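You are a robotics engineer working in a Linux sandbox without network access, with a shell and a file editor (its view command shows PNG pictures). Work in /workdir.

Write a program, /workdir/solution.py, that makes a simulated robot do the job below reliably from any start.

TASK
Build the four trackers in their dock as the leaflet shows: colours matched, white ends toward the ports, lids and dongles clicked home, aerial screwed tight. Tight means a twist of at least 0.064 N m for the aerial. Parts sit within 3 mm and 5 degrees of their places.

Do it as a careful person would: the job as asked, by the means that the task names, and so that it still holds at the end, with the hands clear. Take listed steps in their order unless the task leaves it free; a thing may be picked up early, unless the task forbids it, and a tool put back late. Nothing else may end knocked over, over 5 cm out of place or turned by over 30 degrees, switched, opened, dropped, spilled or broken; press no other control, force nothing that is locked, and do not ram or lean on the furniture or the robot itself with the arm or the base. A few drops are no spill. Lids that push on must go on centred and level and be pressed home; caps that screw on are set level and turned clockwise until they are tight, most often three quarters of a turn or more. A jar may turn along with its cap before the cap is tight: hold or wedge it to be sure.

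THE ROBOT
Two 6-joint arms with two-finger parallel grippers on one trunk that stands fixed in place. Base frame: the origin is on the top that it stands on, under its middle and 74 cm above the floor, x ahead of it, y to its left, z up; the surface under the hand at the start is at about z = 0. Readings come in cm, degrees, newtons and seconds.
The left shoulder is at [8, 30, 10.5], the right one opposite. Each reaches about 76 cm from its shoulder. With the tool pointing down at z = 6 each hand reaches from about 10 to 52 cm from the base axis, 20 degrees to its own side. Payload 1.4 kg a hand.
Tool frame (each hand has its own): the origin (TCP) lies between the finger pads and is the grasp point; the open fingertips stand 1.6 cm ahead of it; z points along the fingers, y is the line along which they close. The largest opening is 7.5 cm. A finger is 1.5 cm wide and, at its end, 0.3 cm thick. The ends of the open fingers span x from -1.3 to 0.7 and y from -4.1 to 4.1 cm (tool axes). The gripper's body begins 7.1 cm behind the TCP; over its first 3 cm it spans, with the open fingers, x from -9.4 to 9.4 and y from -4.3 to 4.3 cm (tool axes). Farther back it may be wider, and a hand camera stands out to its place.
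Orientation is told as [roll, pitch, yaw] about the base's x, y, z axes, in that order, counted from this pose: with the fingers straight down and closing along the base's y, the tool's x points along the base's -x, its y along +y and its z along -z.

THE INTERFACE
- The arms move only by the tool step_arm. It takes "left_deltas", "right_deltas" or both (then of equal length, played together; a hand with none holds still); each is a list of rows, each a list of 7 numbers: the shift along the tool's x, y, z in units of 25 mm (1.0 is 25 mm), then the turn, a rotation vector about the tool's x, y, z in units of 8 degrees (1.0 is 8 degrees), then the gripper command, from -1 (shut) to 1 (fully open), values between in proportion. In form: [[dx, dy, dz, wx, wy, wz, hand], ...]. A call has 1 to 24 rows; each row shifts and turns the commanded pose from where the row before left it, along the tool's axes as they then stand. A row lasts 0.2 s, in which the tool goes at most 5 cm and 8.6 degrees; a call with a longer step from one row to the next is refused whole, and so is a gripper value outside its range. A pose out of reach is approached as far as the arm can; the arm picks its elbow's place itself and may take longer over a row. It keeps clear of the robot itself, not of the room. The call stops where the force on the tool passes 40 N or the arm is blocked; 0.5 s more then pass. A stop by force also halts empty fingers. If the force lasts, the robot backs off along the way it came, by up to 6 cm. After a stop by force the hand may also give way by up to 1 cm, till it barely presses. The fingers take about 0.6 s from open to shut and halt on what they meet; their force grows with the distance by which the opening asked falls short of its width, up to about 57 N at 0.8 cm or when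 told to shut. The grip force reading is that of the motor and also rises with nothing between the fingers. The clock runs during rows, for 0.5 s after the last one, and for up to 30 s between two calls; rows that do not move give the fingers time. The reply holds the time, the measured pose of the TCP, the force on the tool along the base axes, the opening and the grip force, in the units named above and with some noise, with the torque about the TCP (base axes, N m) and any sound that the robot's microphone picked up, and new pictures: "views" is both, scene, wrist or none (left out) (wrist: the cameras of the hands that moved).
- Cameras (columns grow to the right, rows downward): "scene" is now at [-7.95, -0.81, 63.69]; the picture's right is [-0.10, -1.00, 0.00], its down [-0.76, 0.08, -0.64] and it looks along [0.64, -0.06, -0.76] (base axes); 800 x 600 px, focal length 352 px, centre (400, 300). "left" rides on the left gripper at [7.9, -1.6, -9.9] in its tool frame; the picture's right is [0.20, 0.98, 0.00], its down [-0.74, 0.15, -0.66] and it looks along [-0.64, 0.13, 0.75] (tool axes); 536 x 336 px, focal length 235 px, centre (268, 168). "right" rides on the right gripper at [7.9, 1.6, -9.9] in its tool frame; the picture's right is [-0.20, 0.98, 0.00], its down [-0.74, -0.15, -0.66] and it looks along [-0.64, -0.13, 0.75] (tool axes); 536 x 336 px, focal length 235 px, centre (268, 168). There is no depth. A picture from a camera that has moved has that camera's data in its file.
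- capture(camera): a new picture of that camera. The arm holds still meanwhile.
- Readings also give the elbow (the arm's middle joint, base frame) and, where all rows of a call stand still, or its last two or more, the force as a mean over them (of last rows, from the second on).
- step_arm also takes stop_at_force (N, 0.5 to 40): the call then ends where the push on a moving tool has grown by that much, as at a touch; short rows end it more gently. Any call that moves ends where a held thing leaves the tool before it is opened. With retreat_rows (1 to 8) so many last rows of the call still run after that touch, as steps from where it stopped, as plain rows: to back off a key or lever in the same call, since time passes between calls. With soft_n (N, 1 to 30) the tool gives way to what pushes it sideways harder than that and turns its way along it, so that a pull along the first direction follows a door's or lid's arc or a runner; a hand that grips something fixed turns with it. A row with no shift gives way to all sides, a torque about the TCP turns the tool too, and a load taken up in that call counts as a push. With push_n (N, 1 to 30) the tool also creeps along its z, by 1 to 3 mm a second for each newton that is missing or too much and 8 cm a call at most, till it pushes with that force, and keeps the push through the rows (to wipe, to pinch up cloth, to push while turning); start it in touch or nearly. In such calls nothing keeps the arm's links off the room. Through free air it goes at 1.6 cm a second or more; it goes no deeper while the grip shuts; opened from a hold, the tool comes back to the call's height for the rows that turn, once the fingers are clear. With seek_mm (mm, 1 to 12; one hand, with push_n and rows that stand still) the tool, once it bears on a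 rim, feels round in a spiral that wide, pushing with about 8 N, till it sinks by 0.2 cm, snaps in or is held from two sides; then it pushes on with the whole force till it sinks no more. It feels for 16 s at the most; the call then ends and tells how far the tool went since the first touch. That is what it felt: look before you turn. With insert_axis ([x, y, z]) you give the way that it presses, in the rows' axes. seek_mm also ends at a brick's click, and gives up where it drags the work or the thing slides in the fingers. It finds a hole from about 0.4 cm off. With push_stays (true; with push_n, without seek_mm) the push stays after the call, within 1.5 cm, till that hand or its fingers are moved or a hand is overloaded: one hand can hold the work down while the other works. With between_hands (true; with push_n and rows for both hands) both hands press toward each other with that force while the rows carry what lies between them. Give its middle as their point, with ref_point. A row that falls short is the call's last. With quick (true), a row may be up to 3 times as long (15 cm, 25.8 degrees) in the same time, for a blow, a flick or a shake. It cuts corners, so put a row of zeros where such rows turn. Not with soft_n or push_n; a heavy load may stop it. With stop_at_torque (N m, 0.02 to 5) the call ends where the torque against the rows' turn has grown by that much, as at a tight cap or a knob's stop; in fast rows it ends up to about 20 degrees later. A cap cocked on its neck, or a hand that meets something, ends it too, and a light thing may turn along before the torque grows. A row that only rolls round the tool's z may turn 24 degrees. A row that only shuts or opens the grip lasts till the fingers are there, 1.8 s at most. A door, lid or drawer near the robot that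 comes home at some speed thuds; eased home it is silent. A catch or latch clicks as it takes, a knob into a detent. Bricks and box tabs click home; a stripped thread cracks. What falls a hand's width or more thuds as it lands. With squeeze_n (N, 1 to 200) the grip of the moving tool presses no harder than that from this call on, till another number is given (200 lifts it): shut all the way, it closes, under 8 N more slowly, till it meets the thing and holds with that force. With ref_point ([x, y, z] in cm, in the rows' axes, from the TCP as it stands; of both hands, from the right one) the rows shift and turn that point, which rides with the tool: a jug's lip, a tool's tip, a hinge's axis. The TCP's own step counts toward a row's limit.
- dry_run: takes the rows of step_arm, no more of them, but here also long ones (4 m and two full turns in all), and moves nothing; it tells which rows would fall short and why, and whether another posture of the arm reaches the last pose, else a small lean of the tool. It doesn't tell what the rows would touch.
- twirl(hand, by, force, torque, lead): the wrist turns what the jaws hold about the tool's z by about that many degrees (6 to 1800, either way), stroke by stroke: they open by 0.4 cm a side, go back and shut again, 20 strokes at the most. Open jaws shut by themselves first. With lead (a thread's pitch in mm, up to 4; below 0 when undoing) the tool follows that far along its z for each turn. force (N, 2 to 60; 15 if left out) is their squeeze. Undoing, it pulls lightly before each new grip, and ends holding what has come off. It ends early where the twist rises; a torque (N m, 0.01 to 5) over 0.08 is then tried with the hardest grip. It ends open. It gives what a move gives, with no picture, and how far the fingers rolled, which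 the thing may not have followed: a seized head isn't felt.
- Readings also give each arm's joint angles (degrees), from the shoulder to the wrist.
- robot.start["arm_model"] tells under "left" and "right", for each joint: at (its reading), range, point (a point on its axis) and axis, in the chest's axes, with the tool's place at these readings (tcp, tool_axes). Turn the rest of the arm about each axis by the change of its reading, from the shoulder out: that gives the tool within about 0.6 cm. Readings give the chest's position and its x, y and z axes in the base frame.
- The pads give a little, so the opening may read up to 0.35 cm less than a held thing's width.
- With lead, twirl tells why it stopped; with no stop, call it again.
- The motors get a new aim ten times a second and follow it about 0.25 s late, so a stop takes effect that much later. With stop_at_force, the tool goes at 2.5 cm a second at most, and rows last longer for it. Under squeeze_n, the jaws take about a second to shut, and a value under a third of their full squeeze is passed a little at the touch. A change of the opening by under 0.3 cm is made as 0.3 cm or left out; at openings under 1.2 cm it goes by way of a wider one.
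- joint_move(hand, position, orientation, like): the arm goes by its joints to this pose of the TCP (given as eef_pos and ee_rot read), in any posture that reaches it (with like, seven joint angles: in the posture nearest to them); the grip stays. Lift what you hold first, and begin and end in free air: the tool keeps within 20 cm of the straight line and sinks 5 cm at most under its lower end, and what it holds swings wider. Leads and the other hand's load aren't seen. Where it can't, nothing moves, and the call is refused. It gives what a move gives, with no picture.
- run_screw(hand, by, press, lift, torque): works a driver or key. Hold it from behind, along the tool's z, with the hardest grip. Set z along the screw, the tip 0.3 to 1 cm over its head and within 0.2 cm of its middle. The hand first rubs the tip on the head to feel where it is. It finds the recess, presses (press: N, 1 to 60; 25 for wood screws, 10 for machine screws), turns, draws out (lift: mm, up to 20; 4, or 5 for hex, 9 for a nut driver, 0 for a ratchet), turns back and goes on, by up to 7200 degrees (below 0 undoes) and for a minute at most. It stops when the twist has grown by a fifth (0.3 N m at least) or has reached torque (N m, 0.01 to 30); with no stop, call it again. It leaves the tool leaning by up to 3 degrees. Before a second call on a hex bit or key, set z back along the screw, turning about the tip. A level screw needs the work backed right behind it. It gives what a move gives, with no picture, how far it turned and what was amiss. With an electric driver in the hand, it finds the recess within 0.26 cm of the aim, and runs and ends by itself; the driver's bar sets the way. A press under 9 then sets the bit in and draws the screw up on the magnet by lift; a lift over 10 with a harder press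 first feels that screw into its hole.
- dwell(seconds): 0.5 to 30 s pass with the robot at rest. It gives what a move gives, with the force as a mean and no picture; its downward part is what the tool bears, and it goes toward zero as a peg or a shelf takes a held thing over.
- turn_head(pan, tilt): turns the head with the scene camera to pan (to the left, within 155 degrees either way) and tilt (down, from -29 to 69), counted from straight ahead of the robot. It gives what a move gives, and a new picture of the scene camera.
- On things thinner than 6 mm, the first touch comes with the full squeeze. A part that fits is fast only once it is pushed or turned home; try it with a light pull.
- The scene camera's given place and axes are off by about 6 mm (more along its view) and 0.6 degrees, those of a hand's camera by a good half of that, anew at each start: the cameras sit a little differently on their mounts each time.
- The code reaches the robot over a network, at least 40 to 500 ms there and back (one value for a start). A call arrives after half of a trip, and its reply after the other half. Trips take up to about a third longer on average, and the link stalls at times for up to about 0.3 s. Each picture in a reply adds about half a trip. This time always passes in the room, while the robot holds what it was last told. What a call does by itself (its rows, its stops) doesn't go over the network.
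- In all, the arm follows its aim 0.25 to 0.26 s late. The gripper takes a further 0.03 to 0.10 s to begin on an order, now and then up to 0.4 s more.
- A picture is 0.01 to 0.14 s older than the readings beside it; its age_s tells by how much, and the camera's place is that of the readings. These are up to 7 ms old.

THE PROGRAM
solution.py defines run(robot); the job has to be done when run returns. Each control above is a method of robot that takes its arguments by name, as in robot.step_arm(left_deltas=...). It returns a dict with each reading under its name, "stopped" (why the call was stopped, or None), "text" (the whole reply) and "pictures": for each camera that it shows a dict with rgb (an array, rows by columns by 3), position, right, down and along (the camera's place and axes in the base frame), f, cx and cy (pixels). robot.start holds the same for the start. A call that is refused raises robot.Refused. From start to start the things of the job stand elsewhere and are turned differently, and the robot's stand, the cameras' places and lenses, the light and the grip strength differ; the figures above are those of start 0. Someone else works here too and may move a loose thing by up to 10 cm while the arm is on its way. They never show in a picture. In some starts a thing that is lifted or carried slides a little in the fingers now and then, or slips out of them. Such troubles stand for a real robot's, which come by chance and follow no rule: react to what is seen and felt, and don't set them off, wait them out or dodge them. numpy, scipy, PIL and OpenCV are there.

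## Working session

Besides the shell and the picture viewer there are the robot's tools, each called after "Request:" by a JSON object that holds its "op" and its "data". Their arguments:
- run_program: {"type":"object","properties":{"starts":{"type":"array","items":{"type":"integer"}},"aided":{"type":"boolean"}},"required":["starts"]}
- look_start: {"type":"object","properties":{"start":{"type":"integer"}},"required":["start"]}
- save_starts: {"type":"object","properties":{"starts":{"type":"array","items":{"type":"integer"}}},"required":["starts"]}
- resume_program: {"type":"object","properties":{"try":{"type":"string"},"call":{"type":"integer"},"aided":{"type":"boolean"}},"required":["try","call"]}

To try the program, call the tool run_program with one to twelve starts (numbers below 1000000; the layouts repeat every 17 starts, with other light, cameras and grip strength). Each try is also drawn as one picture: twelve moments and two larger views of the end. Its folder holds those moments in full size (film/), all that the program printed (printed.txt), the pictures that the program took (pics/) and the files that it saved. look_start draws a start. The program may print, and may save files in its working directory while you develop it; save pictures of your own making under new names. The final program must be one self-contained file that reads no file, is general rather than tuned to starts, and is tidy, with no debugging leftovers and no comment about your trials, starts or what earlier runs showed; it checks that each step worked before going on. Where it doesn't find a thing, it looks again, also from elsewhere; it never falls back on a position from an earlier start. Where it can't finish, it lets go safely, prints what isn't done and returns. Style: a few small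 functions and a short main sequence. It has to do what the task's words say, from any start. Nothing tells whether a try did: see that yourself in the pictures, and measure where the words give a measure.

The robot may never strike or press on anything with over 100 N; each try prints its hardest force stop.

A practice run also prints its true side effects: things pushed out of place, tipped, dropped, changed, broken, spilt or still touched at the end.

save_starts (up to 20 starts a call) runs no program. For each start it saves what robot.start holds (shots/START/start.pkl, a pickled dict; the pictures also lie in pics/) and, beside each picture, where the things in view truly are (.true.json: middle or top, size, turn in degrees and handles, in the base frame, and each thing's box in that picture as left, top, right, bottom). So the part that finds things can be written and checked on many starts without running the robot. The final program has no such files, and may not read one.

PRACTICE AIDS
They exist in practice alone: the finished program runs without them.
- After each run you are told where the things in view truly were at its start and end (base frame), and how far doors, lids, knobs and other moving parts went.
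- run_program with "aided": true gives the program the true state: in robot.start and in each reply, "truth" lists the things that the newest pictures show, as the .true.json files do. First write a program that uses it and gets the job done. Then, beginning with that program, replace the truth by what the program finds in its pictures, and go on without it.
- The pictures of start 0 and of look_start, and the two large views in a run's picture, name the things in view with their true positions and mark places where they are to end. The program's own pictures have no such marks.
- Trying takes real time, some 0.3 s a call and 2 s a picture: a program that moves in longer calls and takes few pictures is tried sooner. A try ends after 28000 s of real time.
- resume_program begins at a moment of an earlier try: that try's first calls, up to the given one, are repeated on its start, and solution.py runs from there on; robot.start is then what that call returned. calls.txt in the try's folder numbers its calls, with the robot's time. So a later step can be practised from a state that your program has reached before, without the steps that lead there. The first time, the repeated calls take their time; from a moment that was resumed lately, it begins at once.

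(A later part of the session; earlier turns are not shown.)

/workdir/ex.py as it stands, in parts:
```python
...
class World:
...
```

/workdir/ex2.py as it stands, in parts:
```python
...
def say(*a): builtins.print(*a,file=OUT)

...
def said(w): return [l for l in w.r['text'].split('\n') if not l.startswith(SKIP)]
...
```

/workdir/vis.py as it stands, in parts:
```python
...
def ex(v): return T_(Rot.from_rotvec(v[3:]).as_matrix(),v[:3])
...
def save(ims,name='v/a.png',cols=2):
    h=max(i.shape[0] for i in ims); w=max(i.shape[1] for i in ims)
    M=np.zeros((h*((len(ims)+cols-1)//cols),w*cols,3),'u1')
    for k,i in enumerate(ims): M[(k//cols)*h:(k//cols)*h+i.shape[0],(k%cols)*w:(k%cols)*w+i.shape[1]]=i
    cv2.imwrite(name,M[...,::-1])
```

Request:
{"op": "run_program", "data": {"starts": [0,1,2,3,4,5,6,7,8], "aided": true}}

```text
start 0: the program ran to its end; ended at 34 s after 11 calls; force stops 0; side effects: none; picture: runs/027_start0/film.png
truly, at the start (base frame, cm): charging dock middle [28.6, -16.1, 1.8], turned -172.0 degrees; red tracker shell middle [44.8, 1.7, 1.0], turned -11.0 degrees; battery middle [20.7, 28.2, 0.8], turned 116.0 degrees; yellow tracker shell middle [36.3, 0.0, 1.0], turned -15.0 degrees; battery middle [32.7, 11.1, 0.8], turned -128.0 degrees; green tracker shell middle [30.3, 28.0, 1.0], turned -135.0 degrees; battery middle [39.0, 25.7, 0.8], turned -97.0 degrees; blue tracker shell middle [39.7, 35.3, 1.0], turned 149.0 degrees; battery middle [16.1, 8.8, 0.8], turned 122.0 degrees; tracker lid middle [25.8, -30.3, 0.7], turned -66.0 degrees; red dongle middle [35.5, -36.2, 0.6], turned 174.0 degrees; yellow dongle middle [43.5, -29.7, 0.6], turned -172.0 degrees; tracker lid middle [60.3, -38.8,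 0.7], turned 59.0 degrees; green dongle middle [52.0, -36.7, 0.6], turned -174.0 degrees; tracker lid middle [49.0, -54.0, 0.7], turned 9.0 degrees; blue dongle middle [49.4, -45.0, 0.6], turned 43.0 degrees
truly, at the end (base frame, cm): red tracker shell middle [44.8, 1.7, 1.0], turned -11.0 degrees; battery middle [20.7, 28.2, 0.8], turned 116.0 degrees; yellow tracker shell middle [36.3, 0.0, 1.0], turned -15.0 degrees; battery middle [32.7, 11.1, 0.8], turned -128.0 degrees; green tracker shell middle [30.3, 28.0, 1.0], turned -135.0 degrees; battery middle [39.0, 25.7, 0.8], turned -97.0 degrees; blue tracker shell middle [39.7, 35.3, 1.0], turned 149.0 degrees; battery middle [16.1, 8.8, 0.8], turned 122.0 degrees

start 1: the program ran to its end; ended at 28 s after 11 calls; force stops 0; side effects: none; picture: runs/027_start1/film.png
truly, at the start (base frame, cm): charging dock middle [22.2, -8.9, 1.8], turned 170.0 degrees; red tracker shell middle [54.4, 41.6, 1.0], turned -157.0 degrees; battery middle [34.2, 36.0, 0.8], turned -62.0 degrees; yellow tracker shell middle [19.8, 27.1, 1.0], turned -114.0 degrees; battery middle [20.9, 18.6, 0.8], turned -157.0 degrees; green tracker shell middle [12.2, 6.7, 1.0], turned 64.0 degrees; battery middle [26.2, 11.5, 0.8], turned 133.0 degrees; blue tracker shell middle [35.7, 5.6, 1.0], turned -55.0 degrees; battery middle [33.9, 27.1, 0.8], turned -3.0 degrees; tracker lid middle [44.8, -6.9, 0.7], turned 114.0 degrees; red dongle middle [45.7, -22.6, 0.6], turned 63.0 degrees; tracker lid middle [22.7, -29.9, 0.7], turned 110.0 degrees; yellow dongle middle [49.7, -34.8, 0.6], turned -80.0 degrees; tracker lid middle [43.4, -15.4, 0.7], turned -45.0 degrees; green dongle middle [47.4, -29.6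, 0.6], turned -100.0 degrees; tracker lid middle [60.2, -29.1, 0.7], turned 122.0 degrees
truly, at the end (base frame, cm): charging dock middle [22.2, -8.9, 1.8], turned 170.0 degrees; red tracker shell middle [54.4, 41.6, 1.0], turned -157.0 degrees; battery middle [34.2, 36.0, 0.8], turned -62.0 degrees; yellow tracker shell middle [19.8, 27.1, 1.0], turned -114.0 degrees; battery middle [20.9, 18.6, 0.8], turned -157.0 degrees; green tracker shell middle [12.2, 6.7, 1.0], turned 64.0 degrees; battery middle [26.2, 11.5, 0.8], turned 133.0 degrees; blue tracker shell middle [35.7, 5.6, 1.0], turned -55.0 degrees; battery middle [33.9, 27.1, 0.8], turned -3.0 degrees
time: 7.7
left_eef_pos: [19.74, 30.07, 40.36]
left_ee_rot: [-1.3, -66.2, 1.5]
left_force: [0.4, 0.0, 0.7]
left_moment: [-0.02, -0.02, 0.03]
left_width: 7.5
left_grip_force: 0.0
left_joint angles: [-17.3, -40.6, 0.0, 74.8, 80.6, 74.2, -6.6]
left_elbow: [-8.49, 25.49, 30.49]
left hand out of reach, approached as far as the arm can: row 11 (row 11: joint 4 at its end (1 is at the shoulder); short by 1.1 cm and 2.0 degrees)
right_eef_pos: [39.75, -29.62, 12.07]
right_ee_rot: [0.3, 1.6, -0.1]
right_force: [0.4, -0.1, -0.4]
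right_moment: [0.02, -0.01, -0.03]
right_width: 7.5
right_grip_force: 0.1
right_joint angles: [0.4, 26.2, 0.0, 73.5, 81.9, 89.7, 0.5]
right_elbow: [19.72, -29.88, 34.2]
left joints allow a turn about the tool's z of: [0.0, 0.0]
chest position: [-0.01, -0.0, 10.48]
chest axes: [[1.0, 0.0, 0.0], [0.0, 1.0, 0.0], [0.0, 0.0, 1.0]]
head pan, tilt: [-60.0, 59.9]
time: 9.9
left_eef_pos: [22.92, 30.0, 53.7]
left_ee_rot: [-179.9, -84.9, 179.9]
left_force: [-0.6, -0.4, 0.1]
left_moment: [-0.04, 0.03, 0.04]
left_width: 7.5
left_grip_force: 0.1
left_joint angles: [-15.4, -37.1, 0.0, 65.9, 55.9, 74.7, 1.4]
left_elbow: [-7.4, 26.3, 31.58]
left hand out of reach, approached as far as the arm can: row 8 (row 8: the arm can't take that pose from this posture; short by 2.1 cm and 4.0 degrees)
right_eef_pos: [39.75, -29.62, 12.07]
right_ee_rot: [0.3, 1.6, -0.1]
right_force: [0.7, -0.3, 0.5]
right_moment: [0.02, 0.0, 0.0]
right_width: 7.5
right_grip_force: 0.1
right_joint angles: [0.4, 26.2, 0.0, 73.5, 81.9, 89.7, 0.5]
right_elbow: [19.72, -29.88, 34.2]
left joints allow a turn about the tool's z of: [0.0, 0.0]
chest position: [-0.01, -0.0, 10.48]
chest axes: [[1.0, 0.0, 0.0], [0.0, 1.0, 0.0], [0.0, 0.0, 1.0]]
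head pan, tilt: [-60.0, 59.9]

start 2: the program ran to its end; ended at 32 s after 11 calls; force stops 0; side effects: none; picture: runs/027_start2/film.png
truly, at the start (base frame, cm): charging dock middle [37.2, 30.4, 1.8], turned -93.0 degrees; red tracker shell middle [19.9, 33.7, 1.0], turned 80.0 degrees; battery middle [26.4, 44.8, 0.8], turned -172.0 degrees; yellow tracker shell middle [21.8, 68.1, 1.0], turned 107.0 degrees; battery middle [31.5, 53.3, 0.8], turned 86.0 degrees; green tracker shell middle [38.2, 52.1, 1.0], turned 4.0 degrees; battery middle [22.8, 57.6, 0.8], turned 124.0 degrees; blue tracker shell middle [19.4, 44.7, 1.0], turned 156.0 degrees; battery middle [56.0, 43.9, 0.8], turned -121.0 degrees; tracker lid middle [48.8, -21.8, 0.7], turned 78.0 degrees; red dongle middle [36.1, -6.8, 0.6], turned -50.0 degrees; tracker lid middle [31.8, 0.6, 0.7], turned -76.0 degrees; yellow dongle middle [6.2, 7.0, 0.6], turned 37.0 degrees; tracker lid middle [31.8, 9.3, 0.7], turned -152.0 degrees; green dongle middle [13.3, -3.3, 0.6], turned 101.0 degrees; tracker lid middle [40.0, 2.8, 0.7], turned 91.0 degrees
truly, at the end (base frame, cm): charging dock middle [37.2, 30.4, 1.8], turned -93.0 degrees; red tracker shell middle [19.9, 33.7, 1.0], turned 80.0 degrees; battery middle [26.4, 44.8, 0.8], turned -172.0 degrees; yellow tracker shell middle [21.8, 68.1, 1.0], turned 107.0 degrees; battery middle [31.5, 53.3, 0.8], turned 86.0 degrees; green tracker shell middle [38.2, 52.1, 1.0], turned 4.0 degrees; battery middle [22.8, 57.6, 0.8], turned 124.0 degrees; blue tracker shell middle [19.4, 44.7, 1.0], turned 156.0 degrees; tracker lid middle [31.8, 0.6, 0.7], turned -76.0 degrees; yellow dongle middle [6.2, 7.0, 0.6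], turned 37.0 degrees; tracker lid middle [31.8, 9.3, 0.7], turned -152.0 degrees; green dongle middle [13.3, -3.3, 0.6], turned 101.0 degrees; tracker lid middle [40.0, 2.8, 0.7], turned 91.0 degrees

start 3: the program ran to its end; ended at 32 s after 11 calls; force stops 0; side effects: none; picture: runs/027_start3/film.png
truly, at the start (base frame, cm): charging dock middle [23.0, -9.8, 1.8], turned 50.0 degrees; red tracker shell middle [19.8, 22.8, 1.0], turned -179.0 degrees; battery middle [-1.2, 8.6, 0.8], turned -134.0 degrees; battery middle [14.2, 4.3, 0.8], turned 57.0 degrees; green tracker shell middle [8.2, 14.8, 1.0], turned 12.0 degrees; battery middle [20.1, 7.8, 0.8], turned 153.0 degrees; blue tracker shell middle [-6.5, -16.7, 1.0], turned 81.0 degrees; battery middle [25.6, 12.3, 0.8], turned 162.0 degrees; tracker lid middle [57.1, -24.8, 0.7], turned 118.0 degrees; tracker lid middle [27.7, -30.3, 0.7], turned -43.0 degrees; yellow dongle middle [66.6, -32.4, 0.7], turned 144.0 degrees; tracker lid middle [47.9, -16.1, 0.7], turned -117.0 degrees; green dongle middle [38.7, -35.7, 0.6], turned 115.0 degrees; tracker lid middle [39.0, -12.9, 0.7], turned -65.0 degrees; blue dongle middle [47.1, -33.9, 0.6], turned -74.0 degrees; aerial middle [66.7, -36.6, 4.9], turned 70.0 degrees
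truly, at the end (base frame, cm): charging dock middle [23.0, -9.8, 1.8], turned 50.0 degrees; red tracker shell middle [19.8, 22.8, 1.0], turned -179.0 degrees; battery middle [-1.2, 8.6, 0.8], turned -134.0 degrees; yellow tracker shell middle [-12.4, 0.6, 1.0], turned -127.0 degrees; battery middle [14.2, 4.3, 0.8], turned 57.0 degrees; green tracker shell middle [8.2, 14.8, 1.0], turned 12.0 degrees; battery middle [20.1, 7.8, 0.8], turned 153.0 degrees; battery middle [25.6, 12.3, 0.8], turned 162.0 degrees

start 4: the program ran to its end; ended at 30 s after 11 calls; force stops 0; side effects: none; picture: runs/027_start4/film.png
truly, at the start (base frame, cm): charging dock middle [31.4, -15.8, 1.8], turned -86.0 degrees; red tracker shell middle [45.7, -11.1, 1.0], turned 82.0 degrees; battery middle [48.7, 25.9, 0.8], turned 35.0 degrees; yellow tracker shell middle [14.9, -3.0, 1.0], turned 108.0 degrees; battery middle [12.0, 17.0, 0.8], turned -39.0 degrees; green tracker shell middle [12.8, -13.1, 1.0], turned 34.0 degrees; battery middle [44.7, -2.4, 0.8], turned -36.0 degrees; blue tracker shell middle [46.1, 6.9, 1.0], turned -33.0 degrees; battery middle [30.0, 13.8, 0.8], turned -119.0 degrees; tracker lid middle [15.9, -22.8, 0.7], turned 65.0 degrees; red dongle middle [22.9, -52.0, 0.6], turned 24.0 degrees; tracker lid middle [27.2, -41.1, 0.7], turned 38.0 degrees; yellow dongle middle [28.6, -53.7, 0.6], turned 95.0 degrees; tracker lid middle [44.7, -32.7, 0.7], turned 80.0 degrees; green dongle middle [16.4, -30.4, 0.6], turned -165.0 degrees; tracker lid middle [45.2, -43.6, 0.7], turned -177.0 degrees
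truly, at the end (base frame, cm): charging dock middle [31.4, -15.8, 1.8], turned -86.0 degrees; battery middle [48.7, 25.9, 0.8], turned 35.0 degrees; yellow tracker shell middle [14.9, -3.0, 1.0], turned 108.0 degrees; battery middle [12.0, 17.0, 0.8], turned -39.0 degrees; blue tracker shell middle [46.1, 6.9, 1.0], turned -33.0 degrees; battery middle [30.0, 13.8, 0.8], turned -119.0 degrees

start 5: the program ran to its end; ended at 32 s after 11 calls; force stops 0; side effects: none; picture: runs/027_start5/film.png
truly, at the start (base frame, cm): charging dock middle [37.5, -19.6, 1.8], turned -77.0 degrees; red tracker shell middle [39.7, 4.2, 1.0], turned 9.0 degrees; battery middle [31.3, 4.4, 0.8], turned 60.0 degrees; yellow tracker shell middle [12.2, -12.8, 1.0], turned -174.0 degrees; battery middle [35.5, 17.9, 0.8], turned 158.0 degrees; green tracker shell middle [39.4, 29.0, 1.0], turned -16.0 degrees; battery middle [50.5, 21.9, 0.8], turned 28.0 degrees; blue tracker shell middle [9.5, 14.7, 1.0], turned -146.0 degrees; battery middle [13.9, -0.9, 0.8], turned -32.0 degrees; tracker lid middle [19.1, -43.4, 0.7], turned 84.0 degrees; red dongle middle [49.5, -64.8, 0.6], turned 75.0 degrees; tracker lid middle [28.2, -44.3, 0.7], turned -89.0 degrees; yellow dongle middle [38.9, -46.0, 0.6], turned -104.0 degrees; tracker lid middle [20.0, -22.7, 0.7], turned -119.0 degrees; green dongle middle [48.7, -51.0, 0.6], turned -106.0 degrees; tracker lid middle [8.9, -48.0, 0.7], turned -119.0 degrees
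truly, at the end (base frame, cm): red tracker shell middle [39.7, 4.2, 1.0], turned 9.0 degrees; battery middle [31.3, 4.4, 0.8], turned 60.0 degrees; battery middle [35.5, 17.9, 0.8], turned 158.0 degrees; green tracker shell middle [39.4, 29.0, 1.0], turned -16.0 degrees; battery middle [50.5, 21.9, 0.8], turned 28.0 degrees; blue tracker shell middle [9.5, 14.7, 1.0], turned -146.0 degrees; battery middle [13.9, -0.9, 0.8], turned -32.0 degrees

start 6: the program ran to its end; ended at 30 s after 11 calls; force stops 0; side effects: none; picture: runs/027_start6/film.png
truly, at the start (base frame, cm): charging dock middle [32.5, -21.6, 1.8], turned -92.0 degrees; red tracker shell middle [19.3, -26.5, 1.0], turned 9.0 degrees; battery middle [21.4, -11.5, 0.8], turned 46.0 degrees; yellow tracker shell middle [30.8, 32.0, 1.0], turned -11.0 degrees; battery middle [16.8, 1.8, 0.8], turned -45.0 degrees; green tracker shell middle [48.2, 13.5, 1.0], turned -180.0 degrees; battery middle [31.9, 7.8, 0.8], turned -115.0 degrees; blue tracker shell middle [41.2, 1.6, 1.0], turned -102.0 degrees; battery middle [36.3, 15.8, 0.8], turned -67.0 degrees; tracker lid middle [33.9, -49.5, 0.7], turned 10.0 degrees; red dongle middle [31.4, -40.4, 0.6], turned 136.0 degrees; tracker lid middle [17.8, -42.9, 0.7], turned 82.0 degrees; yellow dongle middle [47.2, -24.5, 0.6], turned 76.0 degrees; tracker lid middle [46.3, -13.9, 0.7], turned -38.0 degrees; green dongle middle [50.8, -48.8, 0.6], turned 97.0 degrees; tracker lid middle [43.1, -41.6, 0.7], turned -39.0 degrees
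truly, at the end (base frame, cm): charging dock middle [32.5, -21.6, 1.8], turned -92.0 degrees; yellow tracker shell middle [30.8, 32.0, 1.0], turned -11.0 degrees; battery middle [16.8, 1.8, 0.8], turned -45.0 degrees; green tracker shell middle [48.2, 13.5, 1.0], turned -180.0 degrees; battery middle [31.9, 7.8, 0.8], turned -115.0 degrees; blue tracker shell middle [41.2, 1.6, 1.0], turned -102.0 degrees; battery middle [36.3, 15.8, 0.8], turned -67.0 degrees

start 7: the program ran to its end; ended at 31 s after 11 calls; force stops 0; side effects: none; picture: runs/027_start7/film.png
truly, at the start (base frame, cm): charging dock middle [31.2, -10.2, 1.8], turned 137.0 degrees; red tracker shell middle [-4.4, 11.1, 1.0], turned -16.0 degrees; battery middle [12.4, 4.6, 0.8], turned -175.0 degrees; yellow tracker shell middle [32.6, -30.1, 1.0], turned 62.0 degrees; battery middle [6.3, 11.8, 0.8], turned -157.0 degrees; green tracker shell middle [19.9, 18.1, 1.0], turned -126.0 degrees; battery middle [-1.5, -9.1, 0.8], turned -32.0 degrees; blue tracker shell middle [13.5, -19.3, 1.0], turned -139.0 degrees; battery middle [45.2, -5.5, 0.8], turned -73.0 degrees; tracker lid middle [48.6, -34.4, 0.7], turned -48.0 degrees; red dongle middle [47.2, -20.7, 0.6], turned -134.0 degrees; tracker lid middle [38.2, -46.1, 0.7], turned -114.0 degrees; yellow dongle middle [65.1, -25.3, 0.6], turned 102.0 degrees; tracker lid middle [31.5, 7.3, 0.7], turned -132.0 degrees; green dongle middle [28.9, -37.8, 0.6], turned -162.0 degrees; tracker lid middle [54.8, -17.8, 0.7], turned 43.0 degrees
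truly, at the end (base frame, cm): charging dock middle [31.2, -10.2, 1.8], turned 137.0 degrees; red tracker shell middle [-4.4, 11.1, 1.0], turned -16.0 degrees; battery middle [12.4, 4.6, 0.8], turned -175.0 degrees; battery middle [6.3, 11.8, 0.8], turned -157.0 degrees; green tracker shell middle [19.9, 18.1, 1.0], turned -126.0 degrees; battery middle [45.2, -5.5, 0.8], turned -73.0 degrees; tracker lid middle [31.5, 7.3, 0.7], turned -132.0 degrees

start 8: the program ran to its end; ended at 32 s after 11 calls; force stops 0; side effects: none; picture: runs/027_start8/film.png
truly, at the start (base frame, cm): charging dock middle [31.3, -23.3, 1.8], turned -91.0 degrees; red tracker shell middle [32.7, 1.2, 1.0], turned 90.0 degrees; battery middle [40.1, 17.0, 0.8], turned -153.0 degrees; yellow tracker shell middle [59.0, 14.0, 1.0], turned 158.0 degrees; battery middle [15.4, -24.3, 0.8], turned 138.0 degrees; green tracker shell middle [45.0, -26.9, 1.0], turned -72.0 degrees; battery middle [16.3, -4.8, 0.8], turned 56.0 degrees; blue tracker shell middle [32.7, 18.5, 1.0], turned -113.0 degrees; battery middle [43.6, -4.1, 0.8], turned 164.0 degrees; tracker lid middle [17.7, -32.7, 0.7], turned 106.0 degrees; red dongle middle [54.9, -53.9, 0.6], turned 12.0 degrees; tracker lid middle [26.2, -46.5, 0.7], turned 93.0 degrees; yellow dongle middle [13.8, -43.9, 0.6], turned -46.0 degrees; tracker lid middle [42.8, -35.8, 0.7], turned -177.0 degrees; green dongle middle [32.0, -57.7, 0.9], turned -43.0 degrees; tracker lid middle [20.9, -60.4, 0.7], turned 79.0 degrees
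truly, at the end (base frame, cm): charging dock middle [31.3, -23.3, 1.8], turned -91.0 degrees; red tracker shell middle [32.7, 1.2, 1.0], turned 90.0 degrees; battery middle [40.1, 17.0, 0.8], turned -153.0 degrees; yellow tracker shell middle [59.0, 14.0, 1.0], turned 158.0 degrees; battery middle [16.3, -4.8, 0.8], turned 56.0 degrees; blue tracker shell middle [32.7, 18.5, 1.0], turned -113.0 degrees; battery middle [43.6, -4.1, 0.8], turned 164.0 degrees
```

Request:
{"op": "run_program", "data": {"starts": [9,10,11,12,13,14,15,16], "aided": true}}

```text
start 9: the program ran to its end; ended at 32 s after 11 calls; force stops 0; side effects: none; picture: runs/028_start9/film.png
truly, at the start (base frame, cm): charging dock middle [25.3, -9.5, 1.8], turned -4.0 degrees; red tracker shell middle [43.9, 6.9, 1.0], turned 67.0 degrees; battery middle [26.4, 26.3, 0.8], turned -138.0 degrees; yellow tracker shell middle [17.4, 10.5, 1.0], turned -75.0 degrees; battery middle [38.3, 30.0, 0.8], turned -130.0 degrees; green tracker shell middle [57.9, 16.3, 1.0], turned -117.0 degrees; battery middle [42.6, 19.1, 0.8], turned 120.0 degrees; blue tracker shell middle [53.9, 26.3, 1.0], turned 164.0 degrees; battery middle [21.3, 35.5, 0.8], turned -94.0 degrees; tracker lid middle [45.8, -52.0, 0.7], turned -125.0 degrees; red dongle middle [46.5, -28.9, 0.6], turned 98.0 degrees; tracker lid middle [38.5, -29.4, 0.7], turned -22.0 degrees; yellow dongle middle [44.1, -40.5, 0.6], turned 30.0 degrees; tracker lid middle [46.0, -7.6, 0.7], turned -110.0 degrees; green dongle middle [26.4, -21.6, 0.6], turned -161.0 degrees; tracker lid middle [29.9, -29.1, 0.7], turned -84.0 degrees
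truly, at the end (base frame, cm): charging dock middle [25.3, -9.5, 1.8], turned -4.0 degrees; red tracker shell middle [43.9, 6.9, 1.0], turned 67.0 degrees; battery middle [26.4, 26.3, 0.8], turned -138.0 degrees; yellow tracker shell middle [17.4, 10.5, 1.0], turned -75.0 degrees; battery middle [38.3, 30.0, 0.8], turned -130.0 degrees; green tracker shell middle [57.9, 16.3, 1.0], turned -117.0 degrees; battery middle [42.6, 19.1, 0.8], turned 120.0 degrees; blue tracker shell middle [53.9, 26.3, 1.0], turned 164.0 degrees; battery middle [21.3, 35.5, 0.8], turned -94.0 degrees

start 10: the program ran to its end; ended at 33 s after 11 calls; force stops 0; side effects: none; picture: runs/028_start10/film.png
truly, at the start (base frame, cm): charging dock middle [35.5, -23.3, 1.8], turned -91.0 degrees; red tracker shell middle [12.9, -14.5, 1.0], turned 151.0 degrees; battery middle [33.6, 0.0, 0.8], turned 85.0 degrees; yellow tracker shell middle [23.0, -9.1, 1.0], turned 167.0 degrees; battery middle [50.4, 17.6, 0.8], turned -162.0 degrees; green tracker shell middle [40.4, 26.4, 1.0], turned -110.0 degrees; battery middle [21.0, 5.8, 0.8], turned -66.0 degrees; blue tracker shell middle [37.3, 8.8, 1.0], turned -107.0 degrees; battery middle [23.9, 14.9, 0.8], turned -148.0 degrees; tracker lid middle [47.1, -19.0, 0.7], turned 84.0 degrees; red dongle middle [39.4, -72.0, 0.6], turned -166.0 degrees; tracker lid middle [20.8, -36.0, 0.7], turned 0.0 degrees; yellow dongle middle [52.7, -56.9, 0.6], turned -28.0 degrees; tracker lid middle [20.7, -61.7, 0.7], turned -113.0 degrees; green dongle middle [28.1, -50.9, 0.6], turned -30.0 degrees; tracker lid middle [43.8, -47.8, 0.7], turned 129.0 degrees
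truly, at the end (base frame, cm): charging dock middle [35.5, -23.3, 1.8], turned -91.0 degrees; red tracker shell middle [12.9, -14.5, 1.0], turned 151.0 degrees; battery middle [33.6, 0.0, 0.8], turned 85.0 degrees; yellow tracker shell middle [23.0, -9.1, 1.0], turned 167.0 degrees; battery middle [50.4, 17.6, 0.8], turned -162.0 degrees; green tracker shell middle [40.4, 26.4, 1.0], turned -110.0 degrees; battery middle [21.0, 5.8, 0.8], turned -66.0 degrees; blue tracker shell middle [37.3, 8.8, 1.0], turned -107.0 degrees; battery middle [23.9, 14.9, 0.8], turned -148.0 degrees

start 11: the program ran to its end; ended at 32 s after 11 calls; force stops 0; side effects: none; picture: runs/028_start11/film.png
truly, at the start (base frame, cm): charging dock middle [27.5, 25.0, 1.8], turned -5.0 degrees; red tracker shell middle [27.4, 4.9, 1.0], turned 19.0 degrees; yellow tracker shell middle [17.9, 54.0, 1.0], turned -128.0 degrees; battery middle [36.5, 40.6, 0.8], turned -55.0 degrees; green tracker shell middle [49.5, 54.4, 1.0], turned -63.0 degrees; battery middle [17.6, 69.0, 0.8], turned 61.0 degrees; battery middle [32.1, 64.3, 0.8], turned 50.0 degrees; tracker lid middle [40.2, -9.2, 0.7], turned -72.0 degrees; red dongle middle [13.4, -13.7, 0.6], turned 138.0 degrees; tracker lid middle [51.0, -30.4, 0.7], turned -4.0 degrees; yellow dongle middle [16.2, 6.6, 0.6], turned -14.0 degrees; tracker lid middle [44.4, 7.0, 0.7], turned 140.0 degrees; green dongle middle [18.1, -4.3, 0.6], turned -26.0 degrees; tracker lid middle [61.2, -16.3, 0.7], turned -102.0 degrees; blue dongle middle [11.2, 2.6, 0.6], turned -171.0 degrees; aerial middle [35.5, -21.5, 4.9], turned 0.0 degrees
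truly, at the end (base frame, cm): charging dock middle [27.5, 25.0, 1.8], turned -5.0 degrees; red tracker shell middle [27.4, 4.9, 1.0], turned 19.0 degrees; battery middle [14.4, 41.9, 0.8], turned -33.0 degrees; yellow tracker shell middle [17.9, 54.0, 1.0], turned -128.0 degrees; battery middle [36.5, 40.6, 0.8], turned -55.0 degrees; green tracker shell middle [49.5, 54.4, 1.0], turned -63.0 degrees; battery middle [17.6, 69.0, 0.8], turned 61.0 degrees; blue tracker shell middle [27.8, 44.5, 1.0], turned 168.0 degrees; battery middle [32.1, 64.3, 0.8], turned 50.0 degrees; tracker lid middle [40.2, -9.2, 0.7], turned -72.0 degrees; red dongle middle [13.4, -13.7, 0.6], turned 138.0 degrees; yellow dongle middle [16.2, 6.6, 0.6], turned -14.0 degrees; tracker lid middle [44.4, 7.0, 0.7], turned 140.0 degrees; green dongle middle [18.1, -4.3, 0.6], turned -26.0 degrees; blue dongle middle [11.2, 2.6, 0.6], turned -171.0 degrees

start 12: the program ran to its end; ended at 32 s after 11 calls; force stops 0; side effects: none; picture: runs/028_start12/film.png
truly, at the start (base frame, cm): charging dock middle [31.1, -27.0, 1.8], turned -174.0 degrees; red tracker shell middle [53.0, 12.7, 1.0], turned -105.0 degrees; battery middle [8.9, -8.3, 0.8], turned 38.0 degrees; yellow tracker shell middle [19.5, 24.1, 1.0], turned 75.0 degrees; battery middle [41.2, 13.6, 0.8], turned 133.0 degrees; green tracker shell middle [38.2, 3.6, 1.0], turned 39.0 degrees; battery middle [35.6, 27.1, 0.8], turned -50.0 degrees; blue tracker shell middle [26.8, -2.9, 1.0], turned -118.0 degrees; battery middle [36.6, -14.5, 0.8], turned -147.0 degrees; tracker lid middle [14.7, -42.8, 0.7], turned -163.0 degrees; red dongle middle [21.5, -61.1, 0.6], turned 39.0 degrees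; tracker lid middle [22.6, -51.4, 0.7], turned -101.0 degrees; yellow dongle middle [37.6, -39.0, 0.6], turned 157.0 degrees; tracker lid middle [44.5, -43.2, 0.7], turned -52.0 degrees; green dongle middle [22.3, -44.3, 0.6], turned -2.0 degrees; tracker lid middle [61.4, -56.3, 0.7], turned 87.0 degrees
truly, at the end (base frame, cm): red tracker shell middle [53.0, 12.7, 1.0], turned -105.0 degrees; battery middle [8.9, -8.3, 0.8], turned 38.0 degrees; yellow tracker shell middle [19.5, 24.1, 1.0], turned 75.0 degrees; battery middle [41.2, 13.6, 0.8], turned 133.0 degrees; green tracker shell middle [38.2, 3.6, 1.0], turned 39.0 degrees; battery middle [35.6, 27.1, 0.8], turned -50.0 degrees; blue tracker shell middle [26.8, -2.9, 1.0], turned -118.0 degrees

start 13: the program ran to its end; ended at 31 s after 11 calls; force stops 0; side effects: none; picture: runs/028_start13/film.png
truly, at the start (base frame, cm): charging dock middle [17.9, -14.5, 1.8], turned -180.0 degrees; red tracker shell middle [25.7, -3.4, 1.0], turned -92.0 degrees; battery middle [46.8, 16.3, 0.8], turned 40.0 degrees; yellow tracker shell middle [47.4, 27.9, 1.0], turned 61.0 degrees; battery middle [25.6, 11.3, 0.8], turned 93.0 degrees; green tracker shell middle [14.2, 14.2, 1.0], turned 98.0 degrees; battery middle [29.0, 4.1, 0.8], turned 167.0 degrees; blue tracker shell middle [52.1, 8.6, 1.0], turned 91.0 degrees; battery middle [43.6, -15.2, 0.8], turned -89.0 degrees; tracker lid middle [47.5, -62.3, 0.7], turned 58.0 degrees; red dongle middle [44.2, -29.0, 0.6], turned -83.0 degrees; tracker lid middle [31.5, -31.3, 0.7], turned -177.0 degrees; yellow dongle middle [24.6, -58.0, 0.6], turned -120.0 degrees; tracker lid middle [45.0, -21.7, 0.7], turned -81.0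 degrees; green dongle middle [47.9, -48.4, 0.6], turned 117.0 degrees; tracker lid middle [32.0, -47.0, 0.7], turned -65.0 degrees
truly, at the end (base frame, cm): red tracker shell middle [25.7, -3.4, 1.0], turned -92.0 degrees; battery middle [46.8, 16.3, 0.8], turned 40.0 degrees; yellow tracker shell middle [47.4, 27.9, 1.0], turned 61.0 degrees; battery middle [25.6, 11.3, 0.8], turned 93.0 degrees; green tracker shell middle [14.2, 14.2, 1.0], turned 98.0 degrees; battery middle [29.0, 4.1, 0.8], turned 167.0 degrees; blue tracker shell middle [52.1, 8.6, 1.0], turned 91.0 degrees

start 14: the program ran to its end; ended at 33 s after 11 calls; force stops 0; side effects: none; picture: runs/028_start14/film.png
truly, at the start (base frame, cm): charging dock middle [39.0, -14.9, 1.8], turned -101.0 degrees; red tracker shell middle [35.1, 25.1, 1.0], turned 82.0 degrees; battery middle [30.4, 8.7, 0.8], turned 149.0 degrees; yellow tracker shell middle [9.2, 10.6, 1.0], turned 155.0 degrees; battery middle [18.8, -8.8, 0.8], turned 143.0 degrees; green tracker shell middle [39.4, 10.0, 1.0], turned 121.0 degrees; battery middle [47.8, 10.0, 0.8], turned 67.0 degrees; blue tracker shell middle [21.4, 0.0, 1.0], turned -88.0 degrees; battery middle [10.5, 3.6, 0.8], turned 100.0 degrees; tracker lid middle [50.8, -58.4, 0.7], turned 18.0 degrees; red dongle middle [37.3, -41.1, 0.6], turned 173.0 degrees; tracker lid middle [21.7, -21.0, 0.7], turned 150.0 degrees; yellow dongle middle [42.2, -47.7, 0.6], turned -13.0 degrees; tracker lid middle [42.7, -40.3, 0.7], turned -172.0 degrees; tracker lid middle [41.2, -70.0, 0.7], turned 21.0 degrees; blue dongle middle [28.6, -44.7, 0.6], turned 8.0 degrees
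truly, at the end (base frame, cm): charging dock middle [39.0, -14.9, 1.8], turned -101.0 degrees; red tracker shell middle [35.1, 25.1, 1.0], turned 82.0 degrees; battery middle [30.4, 8.7, 0.8], turned 149.0 degrees; yellow tracker shell middle [9.2, 10.6, 1.0], turned 155.0 degrees; battery middle [18.8, -8.8, 0.8], turned 143.0 degrees; green tracker shell middle [39.4, 10.0, 1.0], turned 121.0 degrees; battery middle [47.8, 10.0, 0.8], turned 67.0 degrees; blue tracker shell middle [21.4, 0.0, 1.0], turned -88.0 degrees; battery middle [10.5, 3.6, 0.8], turned 100.0 degrees
time: 8.6
left_eef_pos: [19.5, 29.5, 39.82]
left_ee_rot: [-1.7, -65.2, 0.3]
left_force: [0.3, 0.6, 1.1]
left_moment: [-0.01, 0.05, -0.02]
left_width: 7.49
left_grip_force: 0.1
left_joint angles: [17.6, -41.1, 0.0, 75.6, 81.1, 104.5, 7.6]
left_elbow: [-8.6, 34.59, 30.4]
left hand out of reach, approached as far as the arm can: row 11 (row 11: joint 4 at its end (1 is at the shoulder); short by 1.1 cm and 2.0 degrees)
right_eef_pos: [18.84, -62.87, 11.83]
right_ee_rot: [-0.5, 0.2, -0.3]
right_force: [-1.1, 1.1, 0.4]
right_moment: [0.01, 0.01, 0.03]
right_width: 7.49
right_grip_force: 0.1
right_joint angles: [-62.1, 21.6, 0.0, 80.3, 77.7, 90.4, -61.8]
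right_elbow: [11.48, -40.41, 34.97]
left joints allow a turn about the tool's z of: [0.0, 0.0]
chest position: [-0.0, 0.02, 10.5]
chest axes: [[1.0, 0.0, 0.0], [0.0, 1.0, 0.0], [0.0, 0.0, 1.0]]
head pan, tilt: [-59.9, 60.0]

start 15: the program ran to its end; ended at 31 s after 11 calls; force stops 0; side effects: none; picture: runs/028_start15/film.png
truly, at the start (base frame, cm): charging dock middle [22.5, -23.9, 1.8], turned 107.0 degrees; red tracker shell middle [44.6, -11.3, 1.0], turned -87.0 degrees; battery middle [44.4, 26.4, 0.8], turned 120.0 degrees; yellow tracker shell middle [15.5, -0.8, 1.0], turned 111.0 degrees; battery middle [40.1, 8.6, 0.8], turned -136.0 degrees; green tracker shell middle [18.0, 9.5, 1.0], turned 53.0 degrees; battery middle [44.6, -1.8, 0.8], turned -153.0 degrees; blue tracker shell middle [31.6, 24.4, 1.0], turned 96.0 degrees; battery middle [28.1, 13.2, 0.8], turned 7.0 degrees; tracker lid middle [38.3, -25.3, 0.7], turned -87.0 degrees; red dongle middle [50.9, -66.5, 0.6], turned 175.0 degrees; tracker lid middle [40.2, -67.2, 0.7], turned 171.0 degrees; yellow dongle middle [43.6, -35.6, 0.6], turned -129.0 degrees; tracker lid middle [38.1, -43.2, 0.7], turned 99.0 degrees; green dongle middle [52.5, -52.9, 0.6], turned 12.0 degrees; tracker lid middle [37.5, -51.8, 0.7], turned -160.0 degrees
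truly, at the end (base frame, cm): battery middle [44.4, 26.4, 0.8], turned 120.0 degrees; yellow tracker shell middle [15.5, -0.8, 1.0], turned 111.0 degrees; battery middle [40.1, 8.6, 0.8], turned -136.0 degrees; green tracker shell middle [18.0, 9.5, 1.0], turned 53.0 degrees; blue tracker shell middle [31.6, 24.4, 1.0], turned 96.0 degrees; battery middle [28.1, 13.2, 0.8], turned 7.0 degrees

start 16: the program ran to its end; ended at 31 s after 11 calls; force stops 0; side effects: none; picture: runs/028_start16/film.png
truly, at the start (base frame, cm): charging dock middle [33.0, -20.0, 1.8], turned -90.0 degrees; red tracker shell middle [52.2, 11.3, 1.0], turned 7.0 degrees; battery middle [39.0, 1.1, 0.8], turned 153.0 degrees; yellow tracker shell middle [30.9, 5.3, 1.0], turned 152.0 degrees; battery middle [19.6, 21.5, 0.8], turned 121.0 degrees; green tracker shell middle [44.8, -17.1, 1.0], turned -122.0 degrees; battery middle [36.4, 13.3, 0.8], turned -54.0 degrees; blue tracker shell middle [20.2, -16.8, 1.0], turned -51.0 degrees; battery middle [47.3, -5.4, 0.8], turned -78.0 degrees; tracker lid middle [45.9, -33.1, 0.7], turned -133.0 degrees; red dongle middle [21.1, -30.4, 0.6], turned -63.0 degrees; tracker lid middle [61.4, -49.9, 0.7], turned 7.0 degrees; yellow dongle middle [39.8, -46.8, 0.6], turned 10.0 degrees; tracker lid middle [21.3, -38.0, 0.7], turned 172.0 degrees; green dongle middle [12.9, -52.5, 0.6], turned 80.0 degrees; tracker lid middle [31.2, -45.9, 0.7], turned -158.0 degrees
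truly, at the end (base frame, cm): charging dock middle [33.0, -20.0, 1.8], turned -90.0 degrees; red tracker shell middle [52.2, 11.3, 1.0], turned 7.0 degrees; battery middle [39.0, 1.1, 0.8], turned 153.0 degrees; yellow tracker shell middle [30.9, 5.3, 1.0], turned 152.0 degrees; battery middle [19.6, 21.5, 0.8], turned 121.0 degrees; battery middle [36.4, 13.3, 0.8], turned -54.0 degrees
```

```bash
cd /workdir
cat > lay.py <<'E'
import pickle,numpy as np
def views(s): return pickle.load(open(f'/workdir/runs/0{27 if s<9 else 28}_start{s}/views.pkl','rb'))
def truths(s):
    th={}
    for r in views(s):
        for t in r['truth']: th.setdefault((t['name'],round(t['centre'][0]),round(t['centre'][1])),t)
    return list(th.values())
E
python3 - <<'E'
import sys; sys.path.insert(0,'/workdir')
from lay import *
from vis import save
import cv2
for s in range(17):
    T=truths(s); print(s,len(T),[(t['name'][:9],t['centre'],t['yaw']) for t in T if t['name'] in('aerial','dongle holder','leaflet')])
print([t for t in truths(3) if t['name'] in('dongle holder','leaflet')], set(t['name'] for s in range(17) for t in truths(s)))
save([cv2.resize(views(s)[i]['pictures']['scene']['rgb'],(600,450),interpolation=cv2.INTER_AREA) for s,i in((3,3),(3,4),(3,5),(10,4),(14,4),(2,5),(7,5),(12,4),(15,5))],'/workdir/v/a.png',3)
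E
```

```text
0 18 [('aerial', [35.5, -51.5, 4.9], 0.0)]
1 18 [('aerial', [35.9, -43.7, 4.9], 15.0)]
2 18 [('aerial', [27.9, -26.2, 4.9], -9.0)]
3 18 [('aerial', [66.7, -36.6, 4.9], 70.0)]
4 20 [('leaflet', [61.4, -20.0, 13.3], -90.0), ('dongle ho', [40.9, -62.5, 0.9], -112.0), ('aerial', [39.9, -64.9, 4.9], -22.0)]
5 18 [('aerial', [35.1, -61.9, 4.9], -5.0), ('dongle ho', [35.3, -59.2, 0.9], -95.0)]
6 17 [('leaflet', [61.4, -20.0, 13.3], -90.0)]
7 18 [('aerial', [59.6, -40.4, 4.9], 43.0)]
8 19 [('leaflet', [60.7, -19.6, 13.3], -88.0), ('dongle ho', [35.5, -56.6, 0.9], -91.0)]
9 18 [('aerial', [26.9, -49.2, 4.9], -30.0)]
10 19 [('leaflet', [61.4, -20.0, 13.3], -90.0), ('dongle ho', [37.3, -59.7, 0.9], -90.0), ('aerial', [37.3, -62.3, 4.9], 0.0)]
11 21 [('aerial', [35.5, -21.5, 4.9], 0.0), ('dongle ho', [35.5, -18.8, 0.9], -90.0), ('leaflet', [61.3, 17.6, 13.3], -91.0)]
12 18 [('aerial', [35.5, -61.5, 4.9], 0.0)]
13 19 [('leaflet', [62.0, -22.4, 13.3], -89.0), ('aerial', [32.6, -59.5, 4.9], 0.0)]
14 18 [('aerial', [25.1, -60.4, 4.9], 11.0)]
15 19 [('leaflet', [60.4, -21.5, 13.3], -94.0), ('aerial', [23.2, -62.0, 4.9], -7.0)]
16 20 [('leaflet', [62.1, -19.9, 13.3], -90.0), ('dongle ho', [31.7, -59.3, 0.9], -82.0), ('aerial', [32.1, -61.9, 4.9], 8.0)]
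[] {'charging dock', 'thumb nut', 'yellow tracker shell', 'dongle holder', 'blue dongle', 'aerial', 'blue tracker shell', 'green tracker shell', 'leaflet', 'red tracker shell', 'battery', 'red dongle', 'tracker lid', 'yellow dongle', 'green dongle'}
```

View /workdir/v/a.png

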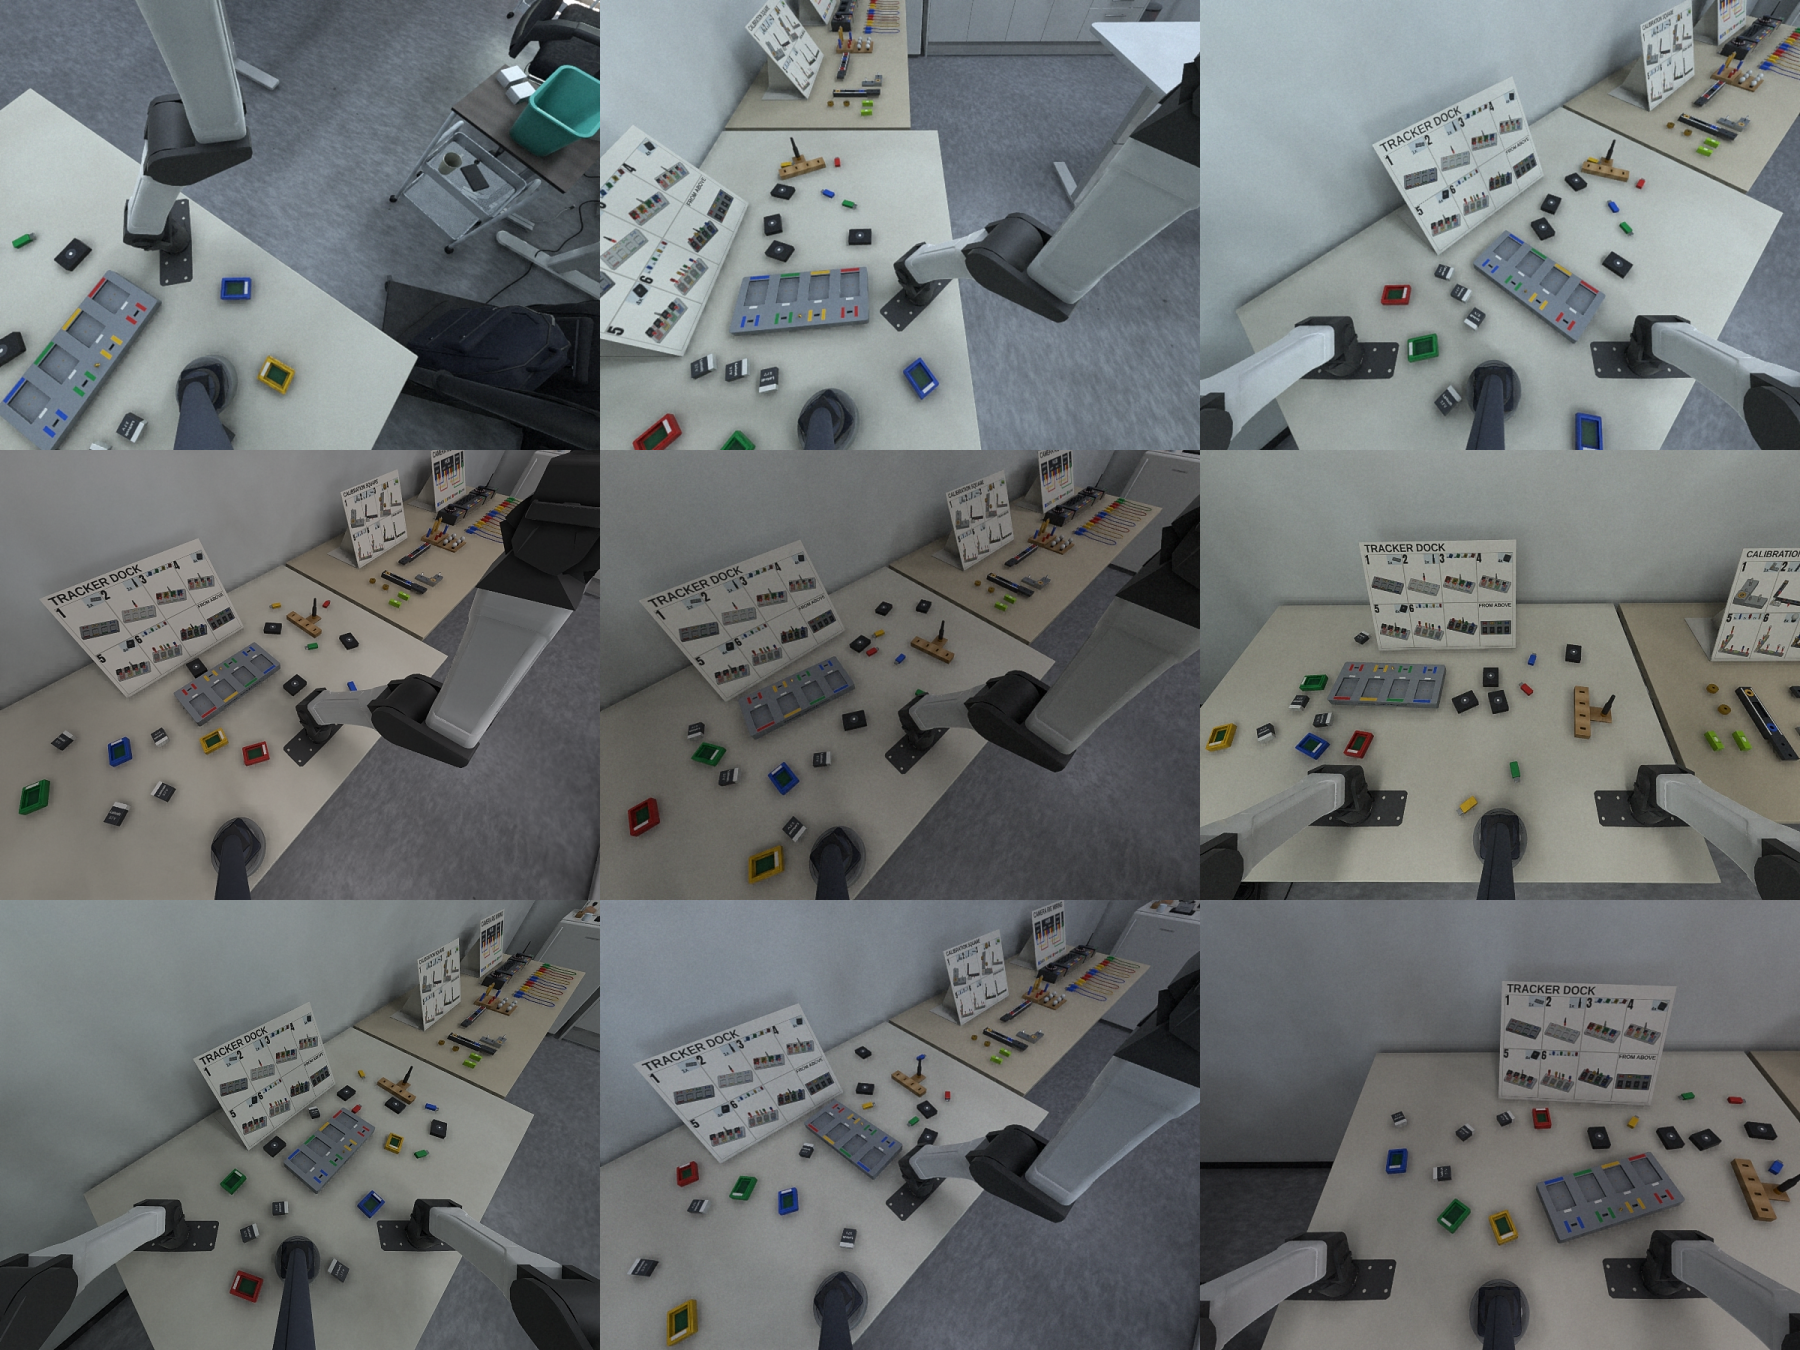

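```bash
cd /workdir && cat > solution.py <<'E'
import sys
sys.path.insert(0, '/workdir')
from ex2 import *
import ex,ex2
ex.print=ex2.print=say
def run(robot):
    w=World(robot,'/workdir/state1.pkl'); w.ims=[]
    a=w.arms['right']
    for tq,f in ((.07,15),(.08,15),(.1,15),(.13,15),(.17,20),(.22,30),(.3,40),(.45,50)):
        w.r=robot.twirl(hand='right',by=720,force=f,torque=tq,lead=.7); say(tq,w.r['time'],said(w))
        if 'crack' in w.r['text']: break
E
python3 -c "
from lay import *
for s in (4,11):
  for t in truths(s):
    if t['name'] in ('leaflet','dongle holder'): print(t)"
```

```text
{'name': 'leaflet', 'centre': [61.4, -20.0, 13.3], 'size': [42.0, 19.3, 26.5], 'yaw': -90.0, 'tilt': 0, 'foot_top_z': [0.0, 26.5]}
{'name': 'dongle holder', 'centre': [40.9, -62.5, 0.9], 'size': [9.3, 14.4, 1.8], 'yaw': -112.0, 'tilt': 0, 'foot_top_z': [0.0, 1.8]}
{'name': 'dongle holder', 'centre': [35.5, -18.8, 0.9], 'size': [9.3, 14.4, 1.8], 'yaw': -90.0, 'tilt': 0, 'foot_top_z': [0.0, 1.8]}
{'name': 'leaflet', 'centre': [61.3, 17.6, 13.3], 'size': [42.0, 19.3, 26.5], 'yaw': -91.0, 'tilt': 0, 'foot_top_z': [0.0, 26.5]}
```

Request:
{"op": "resume_program", "data": {"try": "runs/021_start1", "call": 12, "aided": true}}

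```text
start 1: the program ran to its end; ended at 286 s after 8 calls; force stops 0; side effects: none; picture: runs/029_start1/film.png
truly, at the start (base frame, cm): charging dock middle [22.2, -8.9, 1.8], turned 170.0 degrees; red tracker shell middle [54.4, 41.6, 1.0], turned -157.0 degrees; battery middle [34.2, 36.0, 0.8], turned -62.0 degrees; yellow tracker shell middle [19.8, 27.1, 1.0], turned -114.0 degrees; battery middle [20.9, 18.6, 0.8], turned -157.0 degrees; green tracker shell middle [12.2, 6.7, 1.0], turned 64.0 degrees; battery middle [26.2, 11.5, 0.8], turned 133.0 degrees; blue tracker shell middle [35.7, 5.6, 1.0], turned -55.0 degrees; battery middle [33.9, 27.1, 0.8], turned -3.0 degrees; tracker lid middle [44.8, -6.9, 0.7], turned 114.0 degrees; red dongle middle [45.7, -22.6, 0.6], turned 63.0 degrees; tracker lid middle [22.7, -29.9, 0.7], turned 110.0 degrees; yellow dongle middle [49.7, -34.8, 0.6], turned -80.0 degrees; tracker lid middle [43.4, -15.4, 0.7], turned -45.0 degrees; green dongle middle [47.4, -29.6, 0.6], turned -100.0 degrees; tracker lid middle [60.2, -29.1, 0.7], turned 122.0 degrees
truly, at the end (base frame, cm): charging dock middle [22.2, -9.0, 1.8], turned 170.0 degrees; red tracker shell middle [54.4, 41.6, 1.0], turned -157.0 degrees; battery middle [34.2, 36.0, 0.8], turned -62.0 degrees; yellow tracker shell middle [19.8, 27.1, 1.0], turned -114.0 degrees; battery middle [20.9, 18.6, 0.8], turned -157.0 degrees; green tracker shell middle [12.2, 6.7, 1.0], turned 64.0 degrees; battery middle [26.2, 11.5, 0.8], turned 133.0 degrees; blue tracker shell middle [35.7, 5.6, 1.0], turned -55.0 degrees; battery middle [33.9, 27.1, 0.8], turned -3.0 degrees; tracker lid middle [44.8, -6.9, 0.7], turned 114.0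 degrees; tracker lid middle [22.7, -29.9, 0.7], turned 110.0 degrees; tracker lid middle [43.4, -15.4, 0.7], turned -45.0 degrees; tracker lid middle [60.2, -29.1, 0.7], turned 122.0 degrees; blue dongle middle [36.7, -28.8, 0.6], turned -125.0 degrees; aerial middle [21.5, -13.3, 6.9], turned 56.0 degrees; dongle holder middle [35.2, -40.9, 0.9], turned -74.0 degrees
```

```bash
cd /workdir && cut -c1-300 runs/029_start1/o.txt
```

```text
0.07 124.9 ['fingers rolled: 338.0', 'strokes: 4', 'stopped: the twist at the wrist rose to the torque asked for']
0.08 137.9 ['fingers rolled: 1.0', 'strokes: 2', 'stopped: the twist at the wrist rose to the torque asked for']
0.1 151.6 ['fingers rolled: 25.0', 'strokes: 2', 'stopped: the twist at the wrist rose to the torque asked for']
0.13 194.8 ['fingers rolled: 131.0', 'strokes: 5', 'stopped: the twist at the wrist rose to the torque asked for']
0.17 208.8 ['fingers rolled: 19.0', 'strokes: 2', 'stopped: the twist at the wrist rose to the torque asked for']
0.22 221.0 ['fingers rolled: 12.0', 'strokes: 2', 'stopped: the twist at the wrist rose to the torque asked for']
0.3 256.5 ['fingers rolled: 226.0', 'strokes: 4', 'stopped: the twist at the wrist rose to the torque asked for']
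0.45 286.3 ['fingers rolled: 205.0', 'strokes: 4', 'stopped: the twist at the wrist rose to the torque asked for']
```

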